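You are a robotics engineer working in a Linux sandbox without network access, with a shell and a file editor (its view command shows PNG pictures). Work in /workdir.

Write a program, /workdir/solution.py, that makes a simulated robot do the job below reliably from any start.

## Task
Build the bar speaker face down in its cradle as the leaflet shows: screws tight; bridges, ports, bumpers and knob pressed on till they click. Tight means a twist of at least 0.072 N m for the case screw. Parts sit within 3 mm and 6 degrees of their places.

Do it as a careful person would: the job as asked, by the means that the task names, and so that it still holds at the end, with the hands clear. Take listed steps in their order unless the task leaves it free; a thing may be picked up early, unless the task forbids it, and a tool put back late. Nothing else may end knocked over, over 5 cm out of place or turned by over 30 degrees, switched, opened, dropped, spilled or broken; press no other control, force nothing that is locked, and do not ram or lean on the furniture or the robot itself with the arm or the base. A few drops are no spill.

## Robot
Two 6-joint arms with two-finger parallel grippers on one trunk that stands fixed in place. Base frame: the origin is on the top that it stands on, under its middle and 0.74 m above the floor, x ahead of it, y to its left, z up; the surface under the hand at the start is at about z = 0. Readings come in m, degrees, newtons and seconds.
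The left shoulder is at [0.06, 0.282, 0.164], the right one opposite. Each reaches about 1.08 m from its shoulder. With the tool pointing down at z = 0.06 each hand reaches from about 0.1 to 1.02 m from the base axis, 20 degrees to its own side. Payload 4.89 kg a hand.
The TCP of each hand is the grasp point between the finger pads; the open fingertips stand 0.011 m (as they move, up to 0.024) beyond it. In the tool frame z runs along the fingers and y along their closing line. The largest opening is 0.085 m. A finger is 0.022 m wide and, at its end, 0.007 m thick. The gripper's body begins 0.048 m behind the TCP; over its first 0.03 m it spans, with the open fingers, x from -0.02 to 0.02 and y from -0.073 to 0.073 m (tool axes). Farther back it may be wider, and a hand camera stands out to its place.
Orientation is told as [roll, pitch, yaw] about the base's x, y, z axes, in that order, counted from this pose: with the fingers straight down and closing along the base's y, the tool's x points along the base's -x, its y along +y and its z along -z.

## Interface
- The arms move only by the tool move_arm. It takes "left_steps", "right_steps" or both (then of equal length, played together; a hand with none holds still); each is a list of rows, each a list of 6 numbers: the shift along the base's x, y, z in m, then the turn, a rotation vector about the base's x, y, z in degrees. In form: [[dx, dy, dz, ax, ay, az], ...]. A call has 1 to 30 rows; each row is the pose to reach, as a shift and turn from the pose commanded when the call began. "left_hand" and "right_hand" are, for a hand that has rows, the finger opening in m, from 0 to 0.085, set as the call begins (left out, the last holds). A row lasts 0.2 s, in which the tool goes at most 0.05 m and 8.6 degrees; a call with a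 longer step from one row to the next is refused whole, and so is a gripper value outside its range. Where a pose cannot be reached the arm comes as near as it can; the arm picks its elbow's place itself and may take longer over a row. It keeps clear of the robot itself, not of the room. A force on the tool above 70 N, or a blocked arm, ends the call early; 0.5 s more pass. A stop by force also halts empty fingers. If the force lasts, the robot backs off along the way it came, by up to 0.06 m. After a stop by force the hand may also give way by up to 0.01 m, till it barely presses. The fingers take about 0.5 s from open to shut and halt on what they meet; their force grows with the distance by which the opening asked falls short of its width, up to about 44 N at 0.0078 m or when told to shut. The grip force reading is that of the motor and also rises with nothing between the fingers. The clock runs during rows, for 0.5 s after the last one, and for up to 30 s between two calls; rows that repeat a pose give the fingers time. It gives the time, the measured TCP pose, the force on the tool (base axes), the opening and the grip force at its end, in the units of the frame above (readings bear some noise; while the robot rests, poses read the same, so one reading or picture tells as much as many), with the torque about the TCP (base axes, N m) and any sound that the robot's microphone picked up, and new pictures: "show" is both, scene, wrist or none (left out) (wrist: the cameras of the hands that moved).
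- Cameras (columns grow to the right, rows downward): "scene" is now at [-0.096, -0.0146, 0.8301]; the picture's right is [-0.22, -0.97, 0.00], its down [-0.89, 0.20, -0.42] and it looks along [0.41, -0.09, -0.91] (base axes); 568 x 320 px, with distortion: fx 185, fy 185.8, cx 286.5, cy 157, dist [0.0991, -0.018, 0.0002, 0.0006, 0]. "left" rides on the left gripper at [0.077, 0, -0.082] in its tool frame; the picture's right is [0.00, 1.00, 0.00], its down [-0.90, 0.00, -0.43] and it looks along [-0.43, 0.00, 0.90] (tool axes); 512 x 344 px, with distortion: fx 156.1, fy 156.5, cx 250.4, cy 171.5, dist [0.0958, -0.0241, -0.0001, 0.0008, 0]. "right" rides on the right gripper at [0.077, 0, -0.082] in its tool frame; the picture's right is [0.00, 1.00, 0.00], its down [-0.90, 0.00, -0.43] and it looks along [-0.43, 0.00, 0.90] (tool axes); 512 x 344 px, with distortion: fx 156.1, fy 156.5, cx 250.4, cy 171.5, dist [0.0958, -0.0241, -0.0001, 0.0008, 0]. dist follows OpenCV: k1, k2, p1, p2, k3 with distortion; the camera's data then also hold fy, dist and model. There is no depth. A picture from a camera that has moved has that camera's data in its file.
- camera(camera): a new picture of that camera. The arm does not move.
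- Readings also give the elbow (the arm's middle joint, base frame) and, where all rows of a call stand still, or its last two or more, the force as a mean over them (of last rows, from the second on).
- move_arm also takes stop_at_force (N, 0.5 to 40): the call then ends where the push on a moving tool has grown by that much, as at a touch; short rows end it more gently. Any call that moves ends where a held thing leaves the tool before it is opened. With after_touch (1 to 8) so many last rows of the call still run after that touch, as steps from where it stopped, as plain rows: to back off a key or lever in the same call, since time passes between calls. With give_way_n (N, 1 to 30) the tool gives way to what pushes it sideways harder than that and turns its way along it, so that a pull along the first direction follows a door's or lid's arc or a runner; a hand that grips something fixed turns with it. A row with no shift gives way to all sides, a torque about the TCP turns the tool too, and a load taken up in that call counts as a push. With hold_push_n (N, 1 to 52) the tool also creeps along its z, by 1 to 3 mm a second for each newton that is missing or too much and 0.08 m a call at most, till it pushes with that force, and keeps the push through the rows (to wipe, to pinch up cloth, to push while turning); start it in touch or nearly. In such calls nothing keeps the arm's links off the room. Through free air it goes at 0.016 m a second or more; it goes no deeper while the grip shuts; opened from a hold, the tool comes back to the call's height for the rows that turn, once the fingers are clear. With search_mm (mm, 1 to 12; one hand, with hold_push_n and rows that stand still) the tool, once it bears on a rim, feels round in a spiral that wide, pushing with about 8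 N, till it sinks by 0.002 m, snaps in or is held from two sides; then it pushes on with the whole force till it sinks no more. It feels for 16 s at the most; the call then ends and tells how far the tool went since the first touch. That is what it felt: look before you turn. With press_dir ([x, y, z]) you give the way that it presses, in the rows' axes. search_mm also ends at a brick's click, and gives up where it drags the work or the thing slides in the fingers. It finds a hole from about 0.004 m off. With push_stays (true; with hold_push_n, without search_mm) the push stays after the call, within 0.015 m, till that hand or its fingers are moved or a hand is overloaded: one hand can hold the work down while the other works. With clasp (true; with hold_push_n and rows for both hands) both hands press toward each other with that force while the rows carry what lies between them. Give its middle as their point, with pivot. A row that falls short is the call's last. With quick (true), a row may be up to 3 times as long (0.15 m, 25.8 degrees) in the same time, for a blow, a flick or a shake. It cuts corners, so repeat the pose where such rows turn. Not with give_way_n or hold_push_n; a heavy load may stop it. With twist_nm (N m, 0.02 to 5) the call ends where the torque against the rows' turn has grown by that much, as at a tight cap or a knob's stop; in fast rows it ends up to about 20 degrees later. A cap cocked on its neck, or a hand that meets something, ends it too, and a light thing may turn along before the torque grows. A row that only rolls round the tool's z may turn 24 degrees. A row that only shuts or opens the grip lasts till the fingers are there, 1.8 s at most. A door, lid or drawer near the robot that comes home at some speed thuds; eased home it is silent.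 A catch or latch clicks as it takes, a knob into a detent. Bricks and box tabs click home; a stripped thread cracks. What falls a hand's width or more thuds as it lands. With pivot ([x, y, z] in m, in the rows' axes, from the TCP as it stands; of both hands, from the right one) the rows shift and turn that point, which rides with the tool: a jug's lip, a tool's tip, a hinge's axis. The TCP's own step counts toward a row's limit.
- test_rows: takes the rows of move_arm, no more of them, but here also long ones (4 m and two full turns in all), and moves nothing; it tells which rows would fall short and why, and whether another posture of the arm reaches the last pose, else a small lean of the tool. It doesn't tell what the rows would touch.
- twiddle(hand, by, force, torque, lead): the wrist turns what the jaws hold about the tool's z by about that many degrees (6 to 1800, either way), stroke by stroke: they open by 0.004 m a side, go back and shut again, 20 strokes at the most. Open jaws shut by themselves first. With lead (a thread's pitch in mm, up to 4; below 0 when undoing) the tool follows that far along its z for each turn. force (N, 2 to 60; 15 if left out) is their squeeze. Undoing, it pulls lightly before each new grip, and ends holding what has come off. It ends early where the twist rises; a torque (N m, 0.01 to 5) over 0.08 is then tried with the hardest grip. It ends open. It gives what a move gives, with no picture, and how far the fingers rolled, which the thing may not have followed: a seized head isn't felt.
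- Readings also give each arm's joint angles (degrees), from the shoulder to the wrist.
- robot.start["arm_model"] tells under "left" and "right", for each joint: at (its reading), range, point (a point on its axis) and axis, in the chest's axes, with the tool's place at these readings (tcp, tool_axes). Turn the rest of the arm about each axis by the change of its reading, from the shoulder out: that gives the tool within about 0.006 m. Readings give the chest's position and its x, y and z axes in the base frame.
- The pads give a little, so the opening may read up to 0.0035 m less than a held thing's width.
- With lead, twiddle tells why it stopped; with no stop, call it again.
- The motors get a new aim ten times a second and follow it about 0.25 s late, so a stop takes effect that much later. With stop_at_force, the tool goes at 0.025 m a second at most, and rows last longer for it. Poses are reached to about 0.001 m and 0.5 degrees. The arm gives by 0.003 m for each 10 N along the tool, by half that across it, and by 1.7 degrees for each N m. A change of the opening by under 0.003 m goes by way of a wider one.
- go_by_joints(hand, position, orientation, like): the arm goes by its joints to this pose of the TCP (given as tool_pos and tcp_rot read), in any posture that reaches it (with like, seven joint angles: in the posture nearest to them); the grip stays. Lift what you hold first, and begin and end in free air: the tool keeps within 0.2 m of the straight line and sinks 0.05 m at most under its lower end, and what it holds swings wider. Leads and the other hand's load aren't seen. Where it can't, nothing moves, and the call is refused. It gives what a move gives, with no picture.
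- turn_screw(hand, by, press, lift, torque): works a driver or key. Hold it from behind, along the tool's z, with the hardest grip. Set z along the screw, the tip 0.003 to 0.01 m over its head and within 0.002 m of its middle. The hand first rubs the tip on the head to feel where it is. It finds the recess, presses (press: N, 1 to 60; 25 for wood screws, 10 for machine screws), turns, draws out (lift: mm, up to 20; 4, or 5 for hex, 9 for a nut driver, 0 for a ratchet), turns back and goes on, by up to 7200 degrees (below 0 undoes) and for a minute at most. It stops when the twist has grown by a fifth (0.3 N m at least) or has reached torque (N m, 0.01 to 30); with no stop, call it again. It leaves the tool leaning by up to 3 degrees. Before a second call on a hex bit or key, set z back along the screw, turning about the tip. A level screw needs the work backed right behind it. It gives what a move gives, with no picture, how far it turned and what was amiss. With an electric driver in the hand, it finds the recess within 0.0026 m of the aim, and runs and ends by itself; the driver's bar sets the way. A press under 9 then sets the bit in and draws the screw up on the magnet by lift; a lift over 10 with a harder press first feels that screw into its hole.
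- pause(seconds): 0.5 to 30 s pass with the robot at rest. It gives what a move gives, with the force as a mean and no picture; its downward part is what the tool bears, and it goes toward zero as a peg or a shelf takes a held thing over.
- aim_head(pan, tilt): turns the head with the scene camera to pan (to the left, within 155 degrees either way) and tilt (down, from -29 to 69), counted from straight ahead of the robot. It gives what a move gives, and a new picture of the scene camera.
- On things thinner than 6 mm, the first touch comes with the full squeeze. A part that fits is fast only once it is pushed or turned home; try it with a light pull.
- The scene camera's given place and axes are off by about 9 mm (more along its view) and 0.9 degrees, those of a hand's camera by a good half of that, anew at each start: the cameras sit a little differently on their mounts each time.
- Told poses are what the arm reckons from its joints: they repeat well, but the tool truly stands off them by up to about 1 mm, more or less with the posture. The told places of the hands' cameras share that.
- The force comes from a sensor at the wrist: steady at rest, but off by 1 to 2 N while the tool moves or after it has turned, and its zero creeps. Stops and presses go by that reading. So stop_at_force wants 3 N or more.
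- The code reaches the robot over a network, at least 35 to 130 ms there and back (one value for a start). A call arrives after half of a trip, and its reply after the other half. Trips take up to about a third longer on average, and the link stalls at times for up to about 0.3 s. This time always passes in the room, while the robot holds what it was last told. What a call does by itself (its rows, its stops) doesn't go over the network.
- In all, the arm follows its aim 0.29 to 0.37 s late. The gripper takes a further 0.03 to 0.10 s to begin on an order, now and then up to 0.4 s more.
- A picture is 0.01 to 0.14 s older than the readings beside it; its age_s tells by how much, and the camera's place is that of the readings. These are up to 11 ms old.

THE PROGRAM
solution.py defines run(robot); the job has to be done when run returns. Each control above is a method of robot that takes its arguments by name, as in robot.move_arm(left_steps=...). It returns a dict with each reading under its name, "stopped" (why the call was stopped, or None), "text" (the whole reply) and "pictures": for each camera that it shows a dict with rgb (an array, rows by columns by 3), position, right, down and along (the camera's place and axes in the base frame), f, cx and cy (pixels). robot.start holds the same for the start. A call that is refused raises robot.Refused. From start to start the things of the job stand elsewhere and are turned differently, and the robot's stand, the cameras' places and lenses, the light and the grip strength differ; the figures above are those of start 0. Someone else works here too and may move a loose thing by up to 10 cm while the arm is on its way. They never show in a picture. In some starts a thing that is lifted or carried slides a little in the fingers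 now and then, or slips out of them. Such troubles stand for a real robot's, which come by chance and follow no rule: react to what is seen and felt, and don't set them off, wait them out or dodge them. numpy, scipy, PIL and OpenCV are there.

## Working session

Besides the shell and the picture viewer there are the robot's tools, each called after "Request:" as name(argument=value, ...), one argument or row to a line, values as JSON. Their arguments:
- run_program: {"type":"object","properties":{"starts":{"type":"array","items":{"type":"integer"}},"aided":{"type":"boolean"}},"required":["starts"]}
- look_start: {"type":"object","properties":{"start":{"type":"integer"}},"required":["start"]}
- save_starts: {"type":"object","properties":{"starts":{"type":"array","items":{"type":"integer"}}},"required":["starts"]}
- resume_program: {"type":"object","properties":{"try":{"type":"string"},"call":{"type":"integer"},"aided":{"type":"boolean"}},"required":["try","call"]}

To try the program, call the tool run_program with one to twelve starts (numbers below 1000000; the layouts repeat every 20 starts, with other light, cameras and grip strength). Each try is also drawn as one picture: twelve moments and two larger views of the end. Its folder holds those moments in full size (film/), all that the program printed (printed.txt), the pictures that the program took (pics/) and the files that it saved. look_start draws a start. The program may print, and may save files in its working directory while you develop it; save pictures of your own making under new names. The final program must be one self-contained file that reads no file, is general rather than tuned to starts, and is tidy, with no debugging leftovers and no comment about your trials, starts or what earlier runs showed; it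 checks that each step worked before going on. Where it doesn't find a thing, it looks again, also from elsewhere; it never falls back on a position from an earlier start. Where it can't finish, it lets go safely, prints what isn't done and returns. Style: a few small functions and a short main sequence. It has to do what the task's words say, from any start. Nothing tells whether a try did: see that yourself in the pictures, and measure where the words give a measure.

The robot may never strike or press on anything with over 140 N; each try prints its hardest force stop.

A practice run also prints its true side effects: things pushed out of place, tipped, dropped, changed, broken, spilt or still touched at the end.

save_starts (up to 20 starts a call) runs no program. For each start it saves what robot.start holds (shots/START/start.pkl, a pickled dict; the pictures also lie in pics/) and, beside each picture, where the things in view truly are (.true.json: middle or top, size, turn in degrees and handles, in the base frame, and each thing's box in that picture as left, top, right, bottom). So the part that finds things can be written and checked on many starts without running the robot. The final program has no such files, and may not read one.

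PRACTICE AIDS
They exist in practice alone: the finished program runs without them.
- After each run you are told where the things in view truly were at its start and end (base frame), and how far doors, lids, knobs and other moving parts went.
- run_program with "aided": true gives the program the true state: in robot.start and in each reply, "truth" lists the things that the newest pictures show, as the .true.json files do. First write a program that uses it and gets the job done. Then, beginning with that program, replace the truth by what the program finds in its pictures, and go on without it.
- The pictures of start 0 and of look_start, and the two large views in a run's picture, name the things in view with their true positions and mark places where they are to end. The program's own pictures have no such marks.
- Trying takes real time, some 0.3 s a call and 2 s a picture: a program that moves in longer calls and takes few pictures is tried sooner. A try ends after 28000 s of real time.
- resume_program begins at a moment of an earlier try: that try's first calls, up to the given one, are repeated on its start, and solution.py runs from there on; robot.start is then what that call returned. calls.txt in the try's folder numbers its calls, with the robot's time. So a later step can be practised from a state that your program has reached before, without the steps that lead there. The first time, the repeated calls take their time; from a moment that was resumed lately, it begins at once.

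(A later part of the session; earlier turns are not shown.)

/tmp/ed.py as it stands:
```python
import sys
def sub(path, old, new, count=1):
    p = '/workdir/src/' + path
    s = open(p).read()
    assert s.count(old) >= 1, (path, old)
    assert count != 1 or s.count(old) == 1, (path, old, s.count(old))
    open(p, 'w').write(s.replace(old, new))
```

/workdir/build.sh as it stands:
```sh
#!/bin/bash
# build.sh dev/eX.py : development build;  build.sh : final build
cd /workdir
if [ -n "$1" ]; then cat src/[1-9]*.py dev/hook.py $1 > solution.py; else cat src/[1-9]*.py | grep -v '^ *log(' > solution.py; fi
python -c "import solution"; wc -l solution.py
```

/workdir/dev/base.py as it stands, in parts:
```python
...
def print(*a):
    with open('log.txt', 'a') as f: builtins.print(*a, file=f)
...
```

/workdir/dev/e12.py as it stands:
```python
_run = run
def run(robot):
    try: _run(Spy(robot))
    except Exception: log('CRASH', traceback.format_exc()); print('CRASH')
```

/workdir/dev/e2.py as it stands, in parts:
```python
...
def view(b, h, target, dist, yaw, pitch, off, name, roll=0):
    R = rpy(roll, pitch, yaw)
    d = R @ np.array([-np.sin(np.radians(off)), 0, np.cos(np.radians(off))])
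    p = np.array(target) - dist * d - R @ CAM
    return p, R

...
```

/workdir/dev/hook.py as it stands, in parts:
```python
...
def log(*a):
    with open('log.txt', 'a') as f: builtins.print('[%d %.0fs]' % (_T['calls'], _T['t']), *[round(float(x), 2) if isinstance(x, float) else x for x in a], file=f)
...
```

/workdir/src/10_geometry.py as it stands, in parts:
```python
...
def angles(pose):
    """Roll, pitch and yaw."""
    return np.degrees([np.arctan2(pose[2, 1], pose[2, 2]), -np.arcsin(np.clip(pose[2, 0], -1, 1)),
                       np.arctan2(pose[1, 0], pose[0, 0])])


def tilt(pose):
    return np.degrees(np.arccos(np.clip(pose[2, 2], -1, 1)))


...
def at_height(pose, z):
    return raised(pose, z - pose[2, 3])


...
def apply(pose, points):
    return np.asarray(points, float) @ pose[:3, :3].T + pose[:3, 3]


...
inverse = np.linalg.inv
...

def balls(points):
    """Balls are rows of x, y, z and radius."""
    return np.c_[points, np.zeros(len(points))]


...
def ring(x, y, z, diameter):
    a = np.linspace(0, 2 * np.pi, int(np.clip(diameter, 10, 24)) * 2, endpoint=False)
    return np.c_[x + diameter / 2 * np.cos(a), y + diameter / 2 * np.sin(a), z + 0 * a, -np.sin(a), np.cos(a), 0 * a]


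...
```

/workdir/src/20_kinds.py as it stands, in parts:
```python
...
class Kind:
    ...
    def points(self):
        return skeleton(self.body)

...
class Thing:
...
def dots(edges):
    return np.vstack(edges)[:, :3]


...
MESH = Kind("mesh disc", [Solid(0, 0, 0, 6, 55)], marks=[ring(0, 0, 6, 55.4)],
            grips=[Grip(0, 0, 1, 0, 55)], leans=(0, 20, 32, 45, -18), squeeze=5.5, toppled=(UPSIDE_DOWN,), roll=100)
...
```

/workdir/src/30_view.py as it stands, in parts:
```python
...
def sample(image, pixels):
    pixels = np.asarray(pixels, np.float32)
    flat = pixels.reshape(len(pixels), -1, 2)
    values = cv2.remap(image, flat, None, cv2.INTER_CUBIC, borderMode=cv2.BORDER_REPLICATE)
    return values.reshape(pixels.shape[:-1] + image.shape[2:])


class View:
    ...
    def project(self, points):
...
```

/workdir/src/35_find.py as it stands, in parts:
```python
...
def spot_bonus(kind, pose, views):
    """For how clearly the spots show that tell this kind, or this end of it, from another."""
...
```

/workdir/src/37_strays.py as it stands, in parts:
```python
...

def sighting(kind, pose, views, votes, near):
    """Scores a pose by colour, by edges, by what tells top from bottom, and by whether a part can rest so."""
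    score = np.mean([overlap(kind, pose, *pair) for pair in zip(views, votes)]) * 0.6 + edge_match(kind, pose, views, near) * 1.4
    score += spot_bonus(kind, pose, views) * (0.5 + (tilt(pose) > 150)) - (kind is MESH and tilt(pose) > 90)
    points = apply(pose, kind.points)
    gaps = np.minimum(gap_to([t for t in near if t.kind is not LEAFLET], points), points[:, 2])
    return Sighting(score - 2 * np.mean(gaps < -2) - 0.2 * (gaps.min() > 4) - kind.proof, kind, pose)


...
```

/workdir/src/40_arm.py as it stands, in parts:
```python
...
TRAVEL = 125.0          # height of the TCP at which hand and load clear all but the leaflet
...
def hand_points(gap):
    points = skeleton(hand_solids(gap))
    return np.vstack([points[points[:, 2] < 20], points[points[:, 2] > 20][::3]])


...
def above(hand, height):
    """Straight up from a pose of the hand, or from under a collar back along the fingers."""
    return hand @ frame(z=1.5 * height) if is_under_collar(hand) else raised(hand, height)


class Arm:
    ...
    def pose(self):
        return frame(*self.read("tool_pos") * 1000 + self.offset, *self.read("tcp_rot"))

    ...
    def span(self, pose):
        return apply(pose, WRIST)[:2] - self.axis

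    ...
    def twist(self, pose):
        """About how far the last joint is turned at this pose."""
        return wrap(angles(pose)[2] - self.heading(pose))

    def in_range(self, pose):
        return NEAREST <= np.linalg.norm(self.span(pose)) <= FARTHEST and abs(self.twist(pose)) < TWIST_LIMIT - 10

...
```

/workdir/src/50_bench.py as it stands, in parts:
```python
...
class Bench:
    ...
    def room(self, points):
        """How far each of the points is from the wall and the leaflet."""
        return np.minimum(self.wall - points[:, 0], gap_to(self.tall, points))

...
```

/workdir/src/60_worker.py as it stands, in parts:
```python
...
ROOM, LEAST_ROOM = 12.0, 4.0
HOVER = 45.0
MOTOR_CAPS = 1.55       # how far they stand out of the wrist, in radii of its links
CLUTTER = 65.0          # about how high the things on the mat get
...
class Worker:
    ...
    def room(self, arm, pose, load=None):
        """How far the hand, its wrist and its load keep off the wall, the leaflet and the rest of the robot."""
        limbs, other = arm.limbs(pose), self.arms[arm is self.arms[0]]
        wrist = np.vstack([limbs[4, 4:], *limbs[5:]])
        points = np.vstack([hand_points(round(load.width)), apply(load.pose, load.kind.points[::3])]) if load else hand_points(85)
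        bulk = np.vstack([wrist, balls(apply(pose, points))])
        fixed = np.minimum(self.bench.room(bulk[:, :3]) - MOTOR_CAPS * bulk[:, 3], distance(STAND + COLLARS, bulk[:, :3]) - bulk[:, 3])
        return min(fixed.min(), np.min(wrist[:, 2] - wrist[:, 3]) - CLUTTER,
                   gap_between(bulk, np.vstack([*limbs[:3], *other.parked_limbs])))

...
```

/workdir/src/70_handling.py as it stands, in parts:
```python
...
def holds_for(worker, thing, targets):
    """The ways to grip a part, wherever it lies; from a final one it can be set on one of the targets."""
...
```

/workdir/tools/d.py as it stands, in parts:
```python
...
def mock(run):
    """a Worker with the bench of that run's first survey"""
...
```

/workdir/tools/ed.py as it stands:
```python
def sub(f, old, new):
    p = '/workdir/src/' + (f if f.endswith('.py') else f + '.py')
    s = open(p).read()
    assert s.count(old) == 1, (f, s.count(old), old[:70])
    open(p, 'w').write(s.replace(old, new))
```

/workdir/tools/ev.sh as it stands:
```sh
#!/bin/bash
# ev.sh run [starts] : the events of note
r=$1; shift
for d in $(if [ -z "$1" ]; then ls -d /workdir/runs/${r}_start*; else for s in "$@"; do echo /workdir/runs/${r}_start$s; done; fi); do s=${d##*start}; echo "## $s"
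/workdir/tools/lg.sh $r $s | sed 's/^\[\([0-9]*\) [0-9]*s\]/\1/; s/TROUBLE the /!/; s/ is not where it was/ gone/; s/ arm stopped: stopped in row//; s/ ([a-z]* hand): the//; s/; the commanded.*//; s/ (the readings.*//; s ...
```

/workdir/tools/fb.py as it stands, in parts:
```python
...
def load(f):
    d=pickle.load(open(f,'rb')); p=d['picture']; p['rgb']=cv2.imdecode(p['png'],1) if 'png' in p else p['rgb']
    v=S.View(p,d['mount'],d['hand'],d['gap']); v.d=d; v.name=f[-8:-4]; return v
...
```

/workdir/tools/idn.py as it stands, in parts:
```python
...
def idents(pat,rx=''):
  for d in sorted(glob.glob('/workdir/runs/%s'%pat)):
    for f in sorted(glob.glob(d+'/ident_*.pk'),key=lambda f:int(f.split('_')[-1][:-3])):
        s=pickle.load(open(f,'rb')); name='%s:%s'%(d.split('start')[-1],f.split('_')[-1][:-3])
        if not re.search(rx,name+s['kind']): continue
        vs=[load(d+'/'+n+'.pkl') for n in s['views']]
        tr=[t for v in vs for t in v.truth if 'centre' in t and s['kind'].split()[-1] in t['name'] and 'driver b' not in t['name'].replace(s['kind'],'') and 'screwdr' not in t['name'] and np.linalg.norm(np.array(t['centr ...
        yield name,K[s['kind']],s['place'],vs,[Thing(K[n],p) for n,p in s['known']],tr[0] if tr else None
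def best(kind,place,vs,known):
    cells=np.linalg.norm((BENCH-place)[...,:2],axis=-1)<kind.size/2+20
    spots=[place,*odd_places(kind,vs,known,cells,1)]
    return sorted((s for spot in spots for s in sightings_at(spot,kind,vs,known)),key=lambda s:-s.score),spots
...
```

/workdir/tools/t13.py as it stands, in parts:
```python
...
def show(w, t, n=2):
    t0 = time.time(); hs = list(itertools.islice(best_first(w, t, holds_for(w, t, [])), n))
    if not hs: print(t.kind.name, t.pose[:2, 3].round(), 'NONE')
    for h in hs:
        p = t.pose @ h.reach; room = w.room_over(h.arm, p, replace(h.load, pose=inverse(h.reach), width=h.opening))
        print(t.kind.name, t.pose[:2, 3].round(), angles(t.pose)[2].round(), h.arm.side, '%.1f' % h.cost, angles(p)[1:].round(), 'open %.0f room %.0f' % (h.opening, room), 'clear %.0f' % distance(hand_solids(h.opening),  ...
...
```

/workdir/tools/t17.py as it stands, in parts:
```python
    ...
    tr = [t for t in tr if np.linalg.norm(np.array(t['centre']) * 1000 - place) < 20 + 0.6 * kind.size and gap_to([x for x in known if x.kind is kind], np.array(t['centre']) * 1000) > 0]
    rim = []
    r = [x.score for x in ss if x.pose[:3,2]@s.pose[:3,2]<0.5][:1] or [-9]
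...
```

```bash
cd /workdir/tools && python idn.py '03[47]*' '(150:316|142:263|159:288)mesh' && python -c "
import cv2; i=cv2.imread('../v/a.png'); print(i.shape)"
```

```text
(352, 1408, 3)
```

View /workdir/v/a.png

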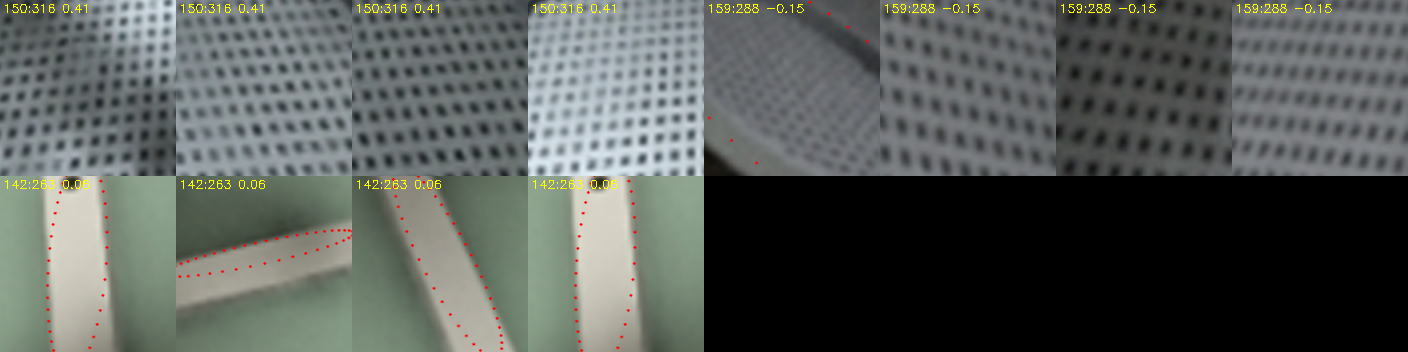

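```bash
cd /workdir/tools && cat > p.py <<'E'
from ed import *
sub('37_strays', '''def sighting(kind''','''def holes_bonus(pose, views):
    """For how clearly the holes of a mesh disc show. Which way up it lies is left to be felt."""
    pairs = apply(pose, [dots([ring(0, 0, 3, size + step) for size in (12, 24, 36)]) for step in (0, 4)])
    ripple = [np.median(abs(np.diff(np.log(sample(view.rgb, view.project(pairs)).mean(-1) + 20), axis=0))) for view in views]
    log("ripple", np.array(ripple))
    return np.clip(6 * np.median(ripple) - 0.3, -0.3, 0.2) - (tilt(pose) > 90)


def sighting(kind''')
sub('37_strays','''    score += spot_bonus(kind, pose, views) * (0.5 + (tilt(pose) > 150)) - (kind is MESH and tilt(pose) > 90)
''','''    score += holes_bonus(pose, views) if kind is MESH else spot_bonus(kind, pose, views) * (0.5 + (tilt(pose) > 150))
''')
E
python p.py; sed -i 's/^    rim = \[\]$/    rim = []\n    if kind is MESH: d.log = lambda *a: rim.append(a[1]); holes_bonus(s.pose, vs); d.log = lambda *a: None/; s/kind.name\[:5\], .%.2f. % s.score, flush/kind.name[:5], "%.2f" % s.score, *rim, flush/' t17.py
(timeout 550 python t17.py '03[4-7]*' mesh 0 2 > /tmp/a0.txt & timeout 550 python t17.py '03[4-7]*' mesh 1 2 > /tmp/a1.txt; wait; cat /tmp/a0.txt /tmp/a1.txt | sort | cut -c1-90 | awk '$1!="no" || $5>-0.45' | awk '$1!="ok" || $7<0.6')
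python - <<'E'
from idn import *
for name,kind,place,vs,known,t in idents('034*','150:316'):
    s=best(kind,place,vs,known)[0][0]; print(Thing(kind,s.pose).middle, tilt(s.pose), [(t['centre'],t['tilt']) for t in vs[0].truth if 'mesh' in t['name']])
E
```

```text
Traceback (most recent call last):
  File "/workdir/tools/t17.py", line 11, in <module>
    t0 = time.time(); ss, spots = best(kind, place, vs, known); s = ss[0]
                                  ~~~~^^^^^^^^^^^^^^^^^^^^^^^^
  File "/workdir/tools/idn.py", line 15, in best
    return sorted((s for spot in spots for s in sightings_at(spot,kind,vs,known)),key=lambda s:-s.score),spots
           ~~~~~~^^^^^^^^^^^^^^^^^^^^^^^^^^^^^^^^^^^^^^^^^^^^^^^^^^^^^^^^^^^^^^^^^^^^^^^^^^^^^^^^^^^^^^^
  File "/workdir/tools/idn.py", line 15, in <genexpr>
    return sorted((s for spot in spots for s in sightings_at(spot,kind,vs,known)),key=lambda s:-s.score),spots
                                                ~~~~~~~~~~~~^^^^^^^^^^^^^^^^^^^^
  File "/workdir/src/37_strays.py", line 116, in sightings_at
    yield sighting(kind, found.pose, views, votes, near)
          ~~~~~~~~^^^^^^^^^^^^^^^^^^^^^^^^^^^^^^^^^^^^^^
  File "/workdir/src/37_strays.py", line 100, in sighting
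    score += holes_bonus(pose, views) if kind is MESH else spot_bonus(kind, pose, views) * (0.5 + (tilt(pose) > 150))
             ~~~~~~~~~~~^^^^^^^^^^^^^
  File "/workdir/src/37_strays.py", line 91, in holes_bonus
    pairs = apply(pose, [dots([ring(0, 0, 3, size + step) for size in (12, 24, 36)]) for step in (0, 4)])
  File "/workdir/src/10_geometry.py", line 67, in apply
    return np.asarray(points, float) @ pose[:3, :3].T + pose[:3, 3]
           ~~~~~~~~~~^^^^^^^^^^^^^^^
ValueError: setting an array element with a sequence. The requested array has an inhomogeneous shape after 1 dimensions. The detected shape was (2,) + inhomogeneous part.
Traceback (most recent call last):
  File "/workdir/tools/t17.py", line 11, in <module>
    t0 = time.time(); ss, spots = best(kind, place, vs, known); s = ss[0]
                                  ~~~~^^^^^^^^^^^^^^^^^^^^^^^^
  File "/workdir/tools/idn.py", line 15, in best
    return sorted((s for spot in spots for s in sightings_at(spot,kind,vs,known)),key=lambda s:-s.score),spots
           ~~~~~~^^^^^^^^^^^^^^^^^^^^^^^^^^^^^^^^^^^^^^^^^^^^^^^^^^^^^^^^^^^^^^^^^^^^^^^^^^^^^^^^^^^^^^^
  File "/workdir/tools/idn.py", line 15, in <genexpr>
    return sorted((s for spot in spots for s in sightings_at(spot,kind,vs,known)),key=lambda s:-s.score),spots
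                                                ~~~~~~~~~~~~^^^^^^^^^^^^^^^^^^^^
  File "/workdir/src/37_strays.py", line 116, in sightings_at
    yield sighting(kind, found.pose, views, votes, near)
          ~~~~~~~~^^^^^^^^^^^^^^^^^^^^^^^^^^^^^^^^^^^^^^
  File "/workdir/src/37_strays.py", line 100, in sighting
    score += holes_bonus(pose, views) if kind is MESH else spot_bonus(kind, pose, views) * (0.5 + (tilt(pose) > 150))
             ~~~~~~~~~~~^^^^^^^^^^^^^
  File "/workdir/src/37_strays.py", line 91, in holes_bonus
    pairs = apply(pose, [dots([ring(0, 0, 3, size + step) for size in (12, 24, 36)]) for step in (0, 4)])
  File "/workdir/src/10_geometry.py", line 67, in apply
    return np.asarray(points, float) @ pose[:3, :3].T + pose[:3, 3]
           ~~~~~~~~~~^^^^^^^^^^^^^^^
ValueError: setting an array element with a sequence. The requested array has an inhomogeneous shape after 1 dimensions. The detected shape was (2,) + inhomogeneous part.
Traceback (most recent call last):
  File "<stdin>", line 3, in <module>
  File "/workdir/tools/idn.py", line 15, in best
    return sorted((s for spot in spots for s in sightings_at(spot,kind,vs,known)),key=lambda s:-s.score),spots
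           ~~~~~~^^^^^^^^^^^^^^^^^^^^^^^^^^^^^^^^^^^^^^^^^^^^^^^^^^^^^^^^^^^^^^^^^^^^^^^^^^^^^^^^^^^^^^^
  File "/workdir/tools/idn.py", line 15, in <genexpr>
    return sorted((s for spot in spots for s in sightings_at(spot,kind,vs,known)),key=lambda s:-s.score),spots
                                                ~~~~~~~~~~~~^^^^^^^^^^^^^^^^^^^^
  File "/workdir/src/37_strays.py", line 116, in sightings_at
    yield sighting(kind, found.pose, views, votes, near)
          ~~~~~~~~^^^^^^^^^^^^^^^^^^^^^^^^^^^^^^^^^^^^^^
  File "/workdir/src/37_strays.py", line 100, in sighting
    score += holes_bonus(pose, views) if kind is MESH else spot_bonus(kind, pose, views) * (0.5 + (tilt(pose) > 150))
             ~~~~~~~~~~~^^^^^^^^^^^^^
  File "/workdir/src/37_strays.py", line 91, in holes_bonus
    pairs = apply(pose, [dots([ring(0, 0, 3, size + step) for size in (12, 24, 36)]) for step in (0, 4)])
  File "/workdir/src/10_geometry.py", line 67, in apply
    return np.asarray(points, float) @ pose[:3, :3].T + pose[:3, 3]
           ~~~~~~~~~~^^^^^^^^^^^^^^^
ValueError: setting an array element with a sequence. The requested array has an inhomogeneous shape after 1 dimensions. The detected shape was (2,) + inhomogeneous part.
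```

```bash
cd /workdir/tools && cat > p.py <<'E'
from ed import *
sub('37_strays', '''    pairs = apply(pose, [dots([ring(0, 0, 3, size + step) for size in (12, 24, 36)]) for step in (0, 4)])
    ripple = [np.median(abs(np.diff(np.log(sample(view.rgb, view.project(pairs)).mean(-1) + 20), axis=0))) for view in views]
''','''    circles = apply(pose, [ring(0, 0, 3, size)[:, :3] for size in range(24, 41, 4)])
    ripple = [np.median(abs(np.diff(np.log(sample(view.rgb, view.project(circles)).mean(-1) + 20), axis=0))) for view in views]
''')
E
python p.py
(timeout 550 python t17.py '03[4-7]*' mesh 0 2 > /tmp/a0.txt 2>&1 & timeout 550 python t17.py '03[4-7]*' mesh 1 2 > /tmp/a1.txt 2>&1; wait; cat /tmp/a0.txt /tmp/a1.txt | sort | cut -c1-90 | awk '$1!="no" || $5>-0.45' | awk '$1!="ok" || $7<0.6')
python - <<'E' 2>&1 | tail -3
from idn import *
for name,kind,place,vs,known,t in idents('034*','150:316'):
    s=best(kind,place,vs,known)[0][0]; print(Thing(kind,s.pose).middle, tilt(s.pose), [(t['centre'],t['tilt']) for t in vs[0].truth if 'mesh' in t['name']])
E
```

```text
BAD 034 150:316 mesh  18 0 0.61 (-0.30) e7 t0 [0.23 0.13 0.16 0.13] 5s
BAD 034 159:288 mesh  33 24 0.05 (-0.74) e3 t1 [0.05 0.14 0.14 0.15] 5s
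no 034 158:323 mesh  -0.18 [0.04 0.03 0.03 0.05]
no 034 158:475 mesh  -0.22 [0.05 0.03 0.04 0.06]
no 034 158:588 mesh  -0.22 [0.04 0.04 0.04 0.05]
no 034 159:366 mesh  -0.33 [0.04 0.03 0.04 0.04]
no 034 159:380 mesh  -0.31 [0.03 0.02 0.03 0.05]
no 034 159:515 mesh  -0.26 [0.04 0.03 0.05 0.05]
no 034 159:575 mesh  -0.32 [0.03 0.02 0.03 0.04]
no 034 159:588 mesh  -0.31 [0.03 0.02 0.04 0.04]
no 034 159:727 mesh  -0.35 [0.03 0.02 0.03 0.03]
no 034 159:775 mesh  -0.37 [0.05 0.05 0.05 0.04]
no 034 159:837 mesh  -0.38 [0.05 0.06 0.06 0.05]
no 034 159:846 mesh  -0.13 [0.14 0.11 0.13]
no 034 159:924 mesh  -0.30 [0.04 0.03 0.04 0.04]
no 034 159:985 mesh  -0.37 [0.06 0.05 0.05 0.05]
no 037 142:263 mesh  -0.18 [0.02 0.01 0.01]
ok 034 157:200 mesh  3 0 0.27 (-0.65) e1 t0 [0.03 0.03 0.02 0.02 0.03] 7s
ok 034 157:255 mesh  3 0 0.52 (-0.59) e1 t0 [0.06 0.04 0.04 0.04] 5s
ok 034 158:237 mesh  34 158 0.43 (-0.54) e1 t135 [0.16 0.15 0.19 0.16] 6s
ok 034 158:263 mesh  34 158 0.36 (-0.24) e1 t135 [0.18 0.15 0.18 0.18] 6s
ok 034 158:299 mesh  34 158 0.40 (-0.56) e0 t134 [0.22 0.17 0.18 0.13] 6s
ok 034 158:391 mesh  34 158 0.27 (-0.64) e1 t135 [0.15 0.08 0.11 0.1 ] 6s
ok 034 158:844 mesh  34 158 0.32 (-0.42) e1 t136 [0.16 0.08 0.11 0.09] 5s
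ok 034 159:204 mesh  33 24 0.37 (-0.74) e1 t2 [0.07 0.11 0.14 0.11] 5s
ok 034 159:252 mesh  33 24 0.30 (-0.64) e2 t4 [0.04 0.12 0.13 0.13] 5s
ok 037 142:287 mesh  3 0 0.33 (-0.60) e1 t0 [0.04 0.03 0.02 0.02 0.03] 5s
[291.12 132.5   24.82] 0.20099777746546987 [([0.291, 0.132, 0.024], 0), ([0.291, 0.133, 0.018], 0)]
```

```bash
cd /workdir && ./build.sh dev/e12.py && cat tools/ev2.sh && cat tools/t10.py && ls runs | awk -F_ '{a[$1]=a[$1]" "substr($2,6)} END{for(k in a) print k,a[k]}' | sort | tail -14
```

```text
1858 solution.py
#!/bin/bash
# compact events for the drop tests
/workdir/tools/ev.sh "$@" | sed -E 's/[0-9]+ press \{[^|]*\| //g; s/[0-9]+ survey for [^|]*\| /s/g; s/ \| [0-9]+ LOST [a-z ]*\[[^]]*\] \[([0-9-]*)[0-9.]* ([0-9-]*)[^|]*/ \1,\2 /g; s/!*TROUBLE INJECTED/DROP/g; s/[0-9]+ set aside [^]]*\]/aside/g; s/[0-9]+ NOTE //g; s/[0-9]+ p\[[^|]*\| /p/g; s/[0-9]+ twist [^|]*\| //g; s/, /,/g' | grep -v '^<[a-z]*> \(aside 0 | \)*$' | cut -c1-${W:-330}
from d import *
for r in sys.argv[1:]:
    w = mock(r); b = w.bench; print('##', r)
    for t in b.loose: t.sure = True
    H = b.built[0].pose @ frame(z=12); hosts = {CRADLE: b.built[0].pose, HOUSING: H, SHELL: H @ frame(z=23.4)}
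    print(sorted(__import__('collections').Counter(t.kind.name[:4] for t in b.loose).items()))
    for t in b.loose:
        seat = next(s for s in STEPS if s.kind is t.kind)
        step = 45 if seat.kind in (SCREW, BUMPER, PORT, KNOB) else seat.kind.period or 180
        targets = [hosts[seat.host] @ frame(*seat.place, seat.z, yaw=yaw) for yaw in range(0, 360, step)]
        t0 = time.time(); h = next(best_first(w, t, holds_for(w, t, targets)), None)
        if h is None: print(t.kind.name, t.pose[:2, 3], 'NONE'); continue
        p = t.pose @ h.reach; room = w.room_over(h.arm, p, replace(h.load, pose=inverse(h.reach), width=h.opening))
        if h.cost > 30 or room < 20 or t.kind is HOUSING: print(t.kind.name, t.pose[:2, 3].round(), h.arm.side, '%.1f' % h.cost, angles(p)[1:].round(), h.final, 'room %.0f' % room, '%.1fs' % (time.time() - t0))
024  0
025  100 101 103 104 106 107 108 109
026  104 110 111 112
027  113 115
028  111 116
029  116 117 118 119
030  130 131 132 133 134 135 136 137 138 139
031  139
032  139
033  130 131 136 137 139
034  140 150 151 157 158 159
035  151
036  151
037  141 142
```

```bash
cd /workdir/tools && (timeout 560 python t10.py 025_start{100,101,103,104,106,107,108,109} 037_start142 > /tmp/a0.txt 2>&1 & timeout 560 python t10.py 030_start13{0..9} > /tmp/a1.txt 2>&1; wait); cat /tmp/a0.txt /tmp/a1.txt | sed "s/\[('brid', 2), ('bump', 2), ('cell', 1), ('driv', 2), ('fron', 1), ('knob', 1), ('mesh', 2), ('port', 2), ('rear', 1), ('scre', 4), ('soun', 1)\]/all/" | grep -v '^all\|^front.*True' | sed -E 's/ [0-9.]+s$//' | cut -c1-170 | paste -sd'|' | sed 's/|##/\n##/g'
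```

```text
## 025_start100|cell pack [461. 121.] left 8.3 [ -0. -80.] True room 12|driver [120.  16.] left 9.3 [  -0. -156.] True room 10
## 025_start101|port [136.  31.] left 7.4 [  -0. -125.] True room 12|driver [656. 248.] left 5.3 [-0. -4.] True room 18|mesh disc [132. 285.] right 9.8 [ -0. 109.] True room 15|screw [  13. -294.] left 11.4 [-18. -75.] True room 13
## 025_start103|[('brid', 2), ('bump', 2), ('cell', 1), ('driv', 2), ('fron', 1), ('knob', 1), ('mesh', 2), ('port', 2), ('rear', 1), ('scre', 7), ('soun', 1)]|cell pack [585. 317.] left 7.3 [ -0. -93.] True room 15|bumper [114. 284.] right 14.5 [-0. 95.] True room 8|mesh disc [ 20. 190.] right 16.7 [-0. 81.] True room 4
## 025_start104|[('brid', 2), ('bump', 2), ('cell', 1), ('driv', 2), ('fron', 1), ('knob', 1), ('mesh', 2), ('port', 2), ('rear', 1), ('scre', 5), ('soun', 1)]|port [130. 305.] left 32.4 [ 45. -52.] False room 19|bridge [497. 322.] left 12.4 [-0. 19.] True room 6
## 025_start106|[('brid', 2), ('bump', 2), ('cell', 1), ('driv', 2), ('fron', 1), ('knob', 1), ('mesh', 2), ('port', 2), ('rear', 1), ('scre', 6), ('soun', 1)]|rear shell [ 344. -433.] right 8.5 [-0. -5.] True room 12|bridge [111.7   31.35] NONE|mesh disc [  72. -101.] right 5.1 [-0. 84.] True room 20
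## 025_start107|[('brid', 2), ('bump', 2), ('cell', 1), ('driv', 2), ('fron', 1), ('knob', 1), ('mesh', 2), ('port', 2), ('rear', 1), ('scre', 5), ('soun', 1)]|port [556. 386.] left 9.5 [ -0. -34.] True room 10|screw [ 168. -347.] right 16.0 [45. 30.] True room 15
## 025_start108|[('brid', 2), ('bump', 2), ('cell', 1), ('driv', 2), ('fron', 1), ('knob', 1), ('mesh', 2), ('port', 2), ('rear', 1), ('scre', 5), ('soun', 1)]|driver [174. 495.] left 34.3 [45. 12.] False room 14|bridge [516. 383.] left 35.8 [-0.  5.] False room 5|mesh disc [173. 334.] right 35.1 [-18. 133.] False room 12
## 025_start109|[('brid', 2), ('bump', 2), ('cell', 1), ('driv', 2), ('fron', 1), ('knob', 1), ('mesh', 2), ('port', 2), ('rear', 1), ('scre', 6)]|port [178. 359.] left 33.2 [ 45. -36.] False room 17|screw [  86. -191.] left 6.7 [ -0. -75.] True room 15|screw [169. 437.] left 97.2 [60. 15.] True room 5
## 037_start142|[('brid', 1), ('bump', 2), ('cell', 1), ('driv', 2), ('fron', 1), ('knob', 1), ('mesh', 1), ('port', 2), ('rear', 1), ('scre', 3), ('soun', 1)]|port [ 70. 200.] right 7.2 [-0. 51.] True room 19|port [183. 392.] left 36.4 [ 45. -10.] False room 11|mesh disc [106.  64.] left 28.3 [ -18. -106.] False room 16|screw [ 182. -405.] right 19.6 [45. 15.] True room 9|screw [ 217. -372.] right 11.7 [32. 75.] True room 19
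## 030_start130|[('brid', 2), ('bump', 1), ('cell', 1), ('driv', 2), ('fron', 1), ('knob', 1), ('mesh', 2), ('port', 2), ('rear', 1), ('scre', 4), ('soun', 1)]
## 030_start131|[('brid', 1), ('bump', 2), ('cell', 1), ('driv', 3), ('fron', 1), ('knob', 1), ('mesh', 2), ('port', 2), ('rear', 1), ('scre', 3), ('soun', 1)]|driver [110. 189.] right 7.2 [-0. 73.] True room 18|bridge [552. 294.] left 9.2 [ -0. -64.] True room 11
## 030_start132|rear shell [ 403. -165.] right 5.7 [-0.  1.] True room 20|cell pack [187. 582.] left 32.2 [20. 49.] False room 30|driver [665. 501.] left 13.9 [-0. 18.] True room 5|bumper [500. 367.] left 5.3 [ -0. -44.] True room 17|mesh disc [183. 355.] left 36.6 [45. -9.] False room 10|knob [683. 370.] left 34.5 [ 45. 129.] False room 19|screw [ 171. -374.] right 20.9 [45. 30.] True room 8
## 030_start133|[('brid', 2), ('bump', 2), ('cell', 1), ('driv', 3), ('fron', 1), ('knob', 1), ('mesh', 2), ('port', 2), ('rear', 1), ('scre', 4), ('soun', 1)]|port [65. 88.] left 6.5 [ -0. -86.] True room 12|screw [ 176. -365.] right 17.2 [45. 30.] True room 13
## 030_start134|[('brid', 2), ('bump', 2), ('cell', 1), ('driv', 2), ('fron', 1), ('knob', 1), ('mesh', 2), ('port', 2), ('rear', 1), ('scre', 5), ('soun', 1)]|driver [193. 485.] left 31.1 [32. -9.] False room 15|port [158. 322.] left 31.5 [ 45. -42.] False room 23|bridge [562. 399.] left 34.8 [20. 28.] False room 9|screw [  83. -309.] right 25.6 [60. 75.] True room 6
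## 030_start135|[('brid', 2), ('bump', 2), ('cell', 1), ('driv', 2), ('fron', 1), ('knob', 1), ('mesh', 2), ('port', 2), ('rear', 1), ('scre', 5), ('soun', 1)]|rear shell [ 370. -320.] right 4.8 [-0. -0.] True room 20|driver [118. 303.] left 35.6 [ 45. -68.] False room 12|mesh disc [220. 337.] right 11.6 [ -0. 133.] True room 13|knob [193. 472.] left 31.4 [45. 24.] False room 28|screw [ 181. -322.] left 14.1 [ -18. -165.] True room 12
## 030_start136|[('brid', 2), ('bump', 2), ('cell', 1), ('driv', 2), ('fron', 1), ('knob', 1), ('mesh', 2), ('port', 1), ('rear', 1), ('scre', 8), ('soun', 1)]|bumper [155. 497.] left 35.8 [45. 29.] False room 12|bridge [612. 322.] left 6.9 [ -0. -39.] True room 15|screw [ 187. -462.] right 14.4 [ 45. -15.] True room 19|screw [ 125. -304.] left 12.6 [ -18. -120.] True room 12|screw [ 113. -501.] right 120.9 [ 60. -60.] False room 6|screw [ 128. -494.] right 114.9 [ 60. -30.] False room 6|screw [ 154. -435.] right 125.6 [ 60. -15.] False room 5|screw [ 197. -425.] right 32.1 [45. 45.] True room 9
## 030_start137|[('brid', 2), ('bump', 2), ('cell', 1), ('driv', 2), ('fron', 1), ('knob', 1), ('mesh', 2), ('port', 2), ('rear', 1), ('scre', 5), ('soun', 1)]|port [152. 503.] left 37.3 [45. 43.] False room 10|cell pack [138. 298.] left 41.1 [ 45. -84.] False room 13|bridge [506. 274.] left 11.1 [-0. 26.] True room 7|mesh disc [191. 427.] left 33.0 [45. -7.] False room 17|bumper [633. 264.] left 32.4 [-18. -77.] False room 12|mesh disc [ 88. 100.] left 3.5 [ -0. -71.] True room 18
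## 030_start138|[('brid', 2), ('bump', 2), ('cell', 1), ('driv', 2), ('fron', 1), ('knob', 1), ('mesh', 2), ('port', 2), ('rear', 1), ('scre', 5), ('soun', 1)]|port [141. 316.] left 32.9 [ 45. -58.] False room 17|port [651. 242.] left 8.6 [ -0. -31.] True room 12
## 030_start139|[('brid', 2), ('bump', 1), ('cell', 1), ('driv', 3), ('fron', 1), ('knob', 1), ('mesh', 2), ('port', 2), ('rear', 1), ('scre', 4), ('soun', 1)]|driver [191. 483.] left 32.4 [32. -9.] False room 13|mesh disc [239. 374.] left 27.4 [ 20. -32.] False room 18|screw [  73. -266.] left 6.4 [ -0. -75.] True room 17
```

```bash
cd /workdir/tools && grep 'hold bridge' ../runs/025_start106/log.txt; cat > t18.py <<'E'
"""t18.py run name : why are the holds on a part so poor"""
from d import *
w = mock(sys.argv[1]); b = w.bench
for t in b.loose:
    if sys.argv[2] in t.kind.name and t.pose[0, 3] < float(sys.argv[3]):
        print(t.kind.name, t.pose[:2, 3], angles(t.pose)[2], 'cradle', b.built[0].pose[:2, 3], angles(b.built[0].pose)[2])
        rows = []
        for h in holds_for(w, t, []):
            p = t.pose @ h.reach; load = replace(h.load, pose=inverse(h.reach), width=h.opening)
            way = p, above(p, 20), above(p, HOVER), at_height(above(p, HOVER), TRAVEL)
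            rows.append((min(w.room(h.arm, q, load) for q in way), h.arm.side, h.arm.in_range(p), round(np.linalg.norm(h.arm.span(p))), round(h.arm.twist(p)), angles(h.reach)[1:].round(), h.cost))
        for r in sorted(rows, key=lambda r: -r[0])[:8]: print(*r)
E
python t18.py 025_start106 bridge 150
```

```text
[220 328s] hold bridge [112.  31.] left cost 21.7 [  -0. -125.] True
[242 359s] hold bridge [585. 213.] left cost 4.1 [-0. 18.] True
bridge [111.7   31.35] 55.258846167784476 cradle [ 240.39 -130.2 ] -90.0222874486028
3.3444523981084444 right True 637 -18 [ 45. -15.] 43.5
3.3444523981084444 left True 320 64 [ 45. -15.] 41.5
3.34445239810843 right True 600 -18 [ 45. -15.] 34.0
3.34445239810843 right True 609 4 [32. 15.] 37.9
3.34445239810843 right True 701 3 [60. 15.] 43.5
3.34445239810843 right True 631 -27 [ 60. -30.] 46.5
3.34445239810843 right True 564 -9 [20.  0.] 35.5
3.34445239810843 right True 571 17 [20. 30.] 41.5
```

```bash
cd /workdir/tools && cat > p.py <<'E'
from ed import *
sub('60_worker', '''        points = np.vstack([hand_points(round(load.width)), apply(load.pose, load.kind.points[::3])]) if load else hand_points(85)
        bulk = np.vstack([wrist, balls(apply(pose, points))])
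''','''        bulk = np.vstack([wrist, balls(apply(pose, hand_points(round(load.width) if load else 85)))])
        if load:
            bulk = np.vstack([bulk, balls(apply(pose @ load.pose, load.kind.points[::3]), -LOAD_LEEWAY)])
''')
sub('60_worker','''HOVER = 45.0
''','''LOAD_LEEWAY = 3.0       # a held part may come so much closer to things than the hand
HOVER = 45.0
''')
sub('10_geometry','''def balls(points):
    """Balls are rows of x, y, z and radius."""
    return np.c_[points, np.zeros(len(points))]''','''def balls(points, radius=0.0):
    """Balls are rows of x, y, z and radius."""
    return np.c_[points, np.full(len(points), radius)]''')
E
python p.py; python t10.py 025_start106 | tail -3; cd ..; ./build.sh dev/e12.py
```

```text
rear shell [ 344. -433.] right 6.8 [-0. -5.] True room 15 0.0s
bridge [112.  31.] left 35.4 [ -18. -125.] False room 6 0.5s
mesh disc [  72. -101.] right 5.1 [-0. 84.] True room 20 0.1s
1860 solution.py
```

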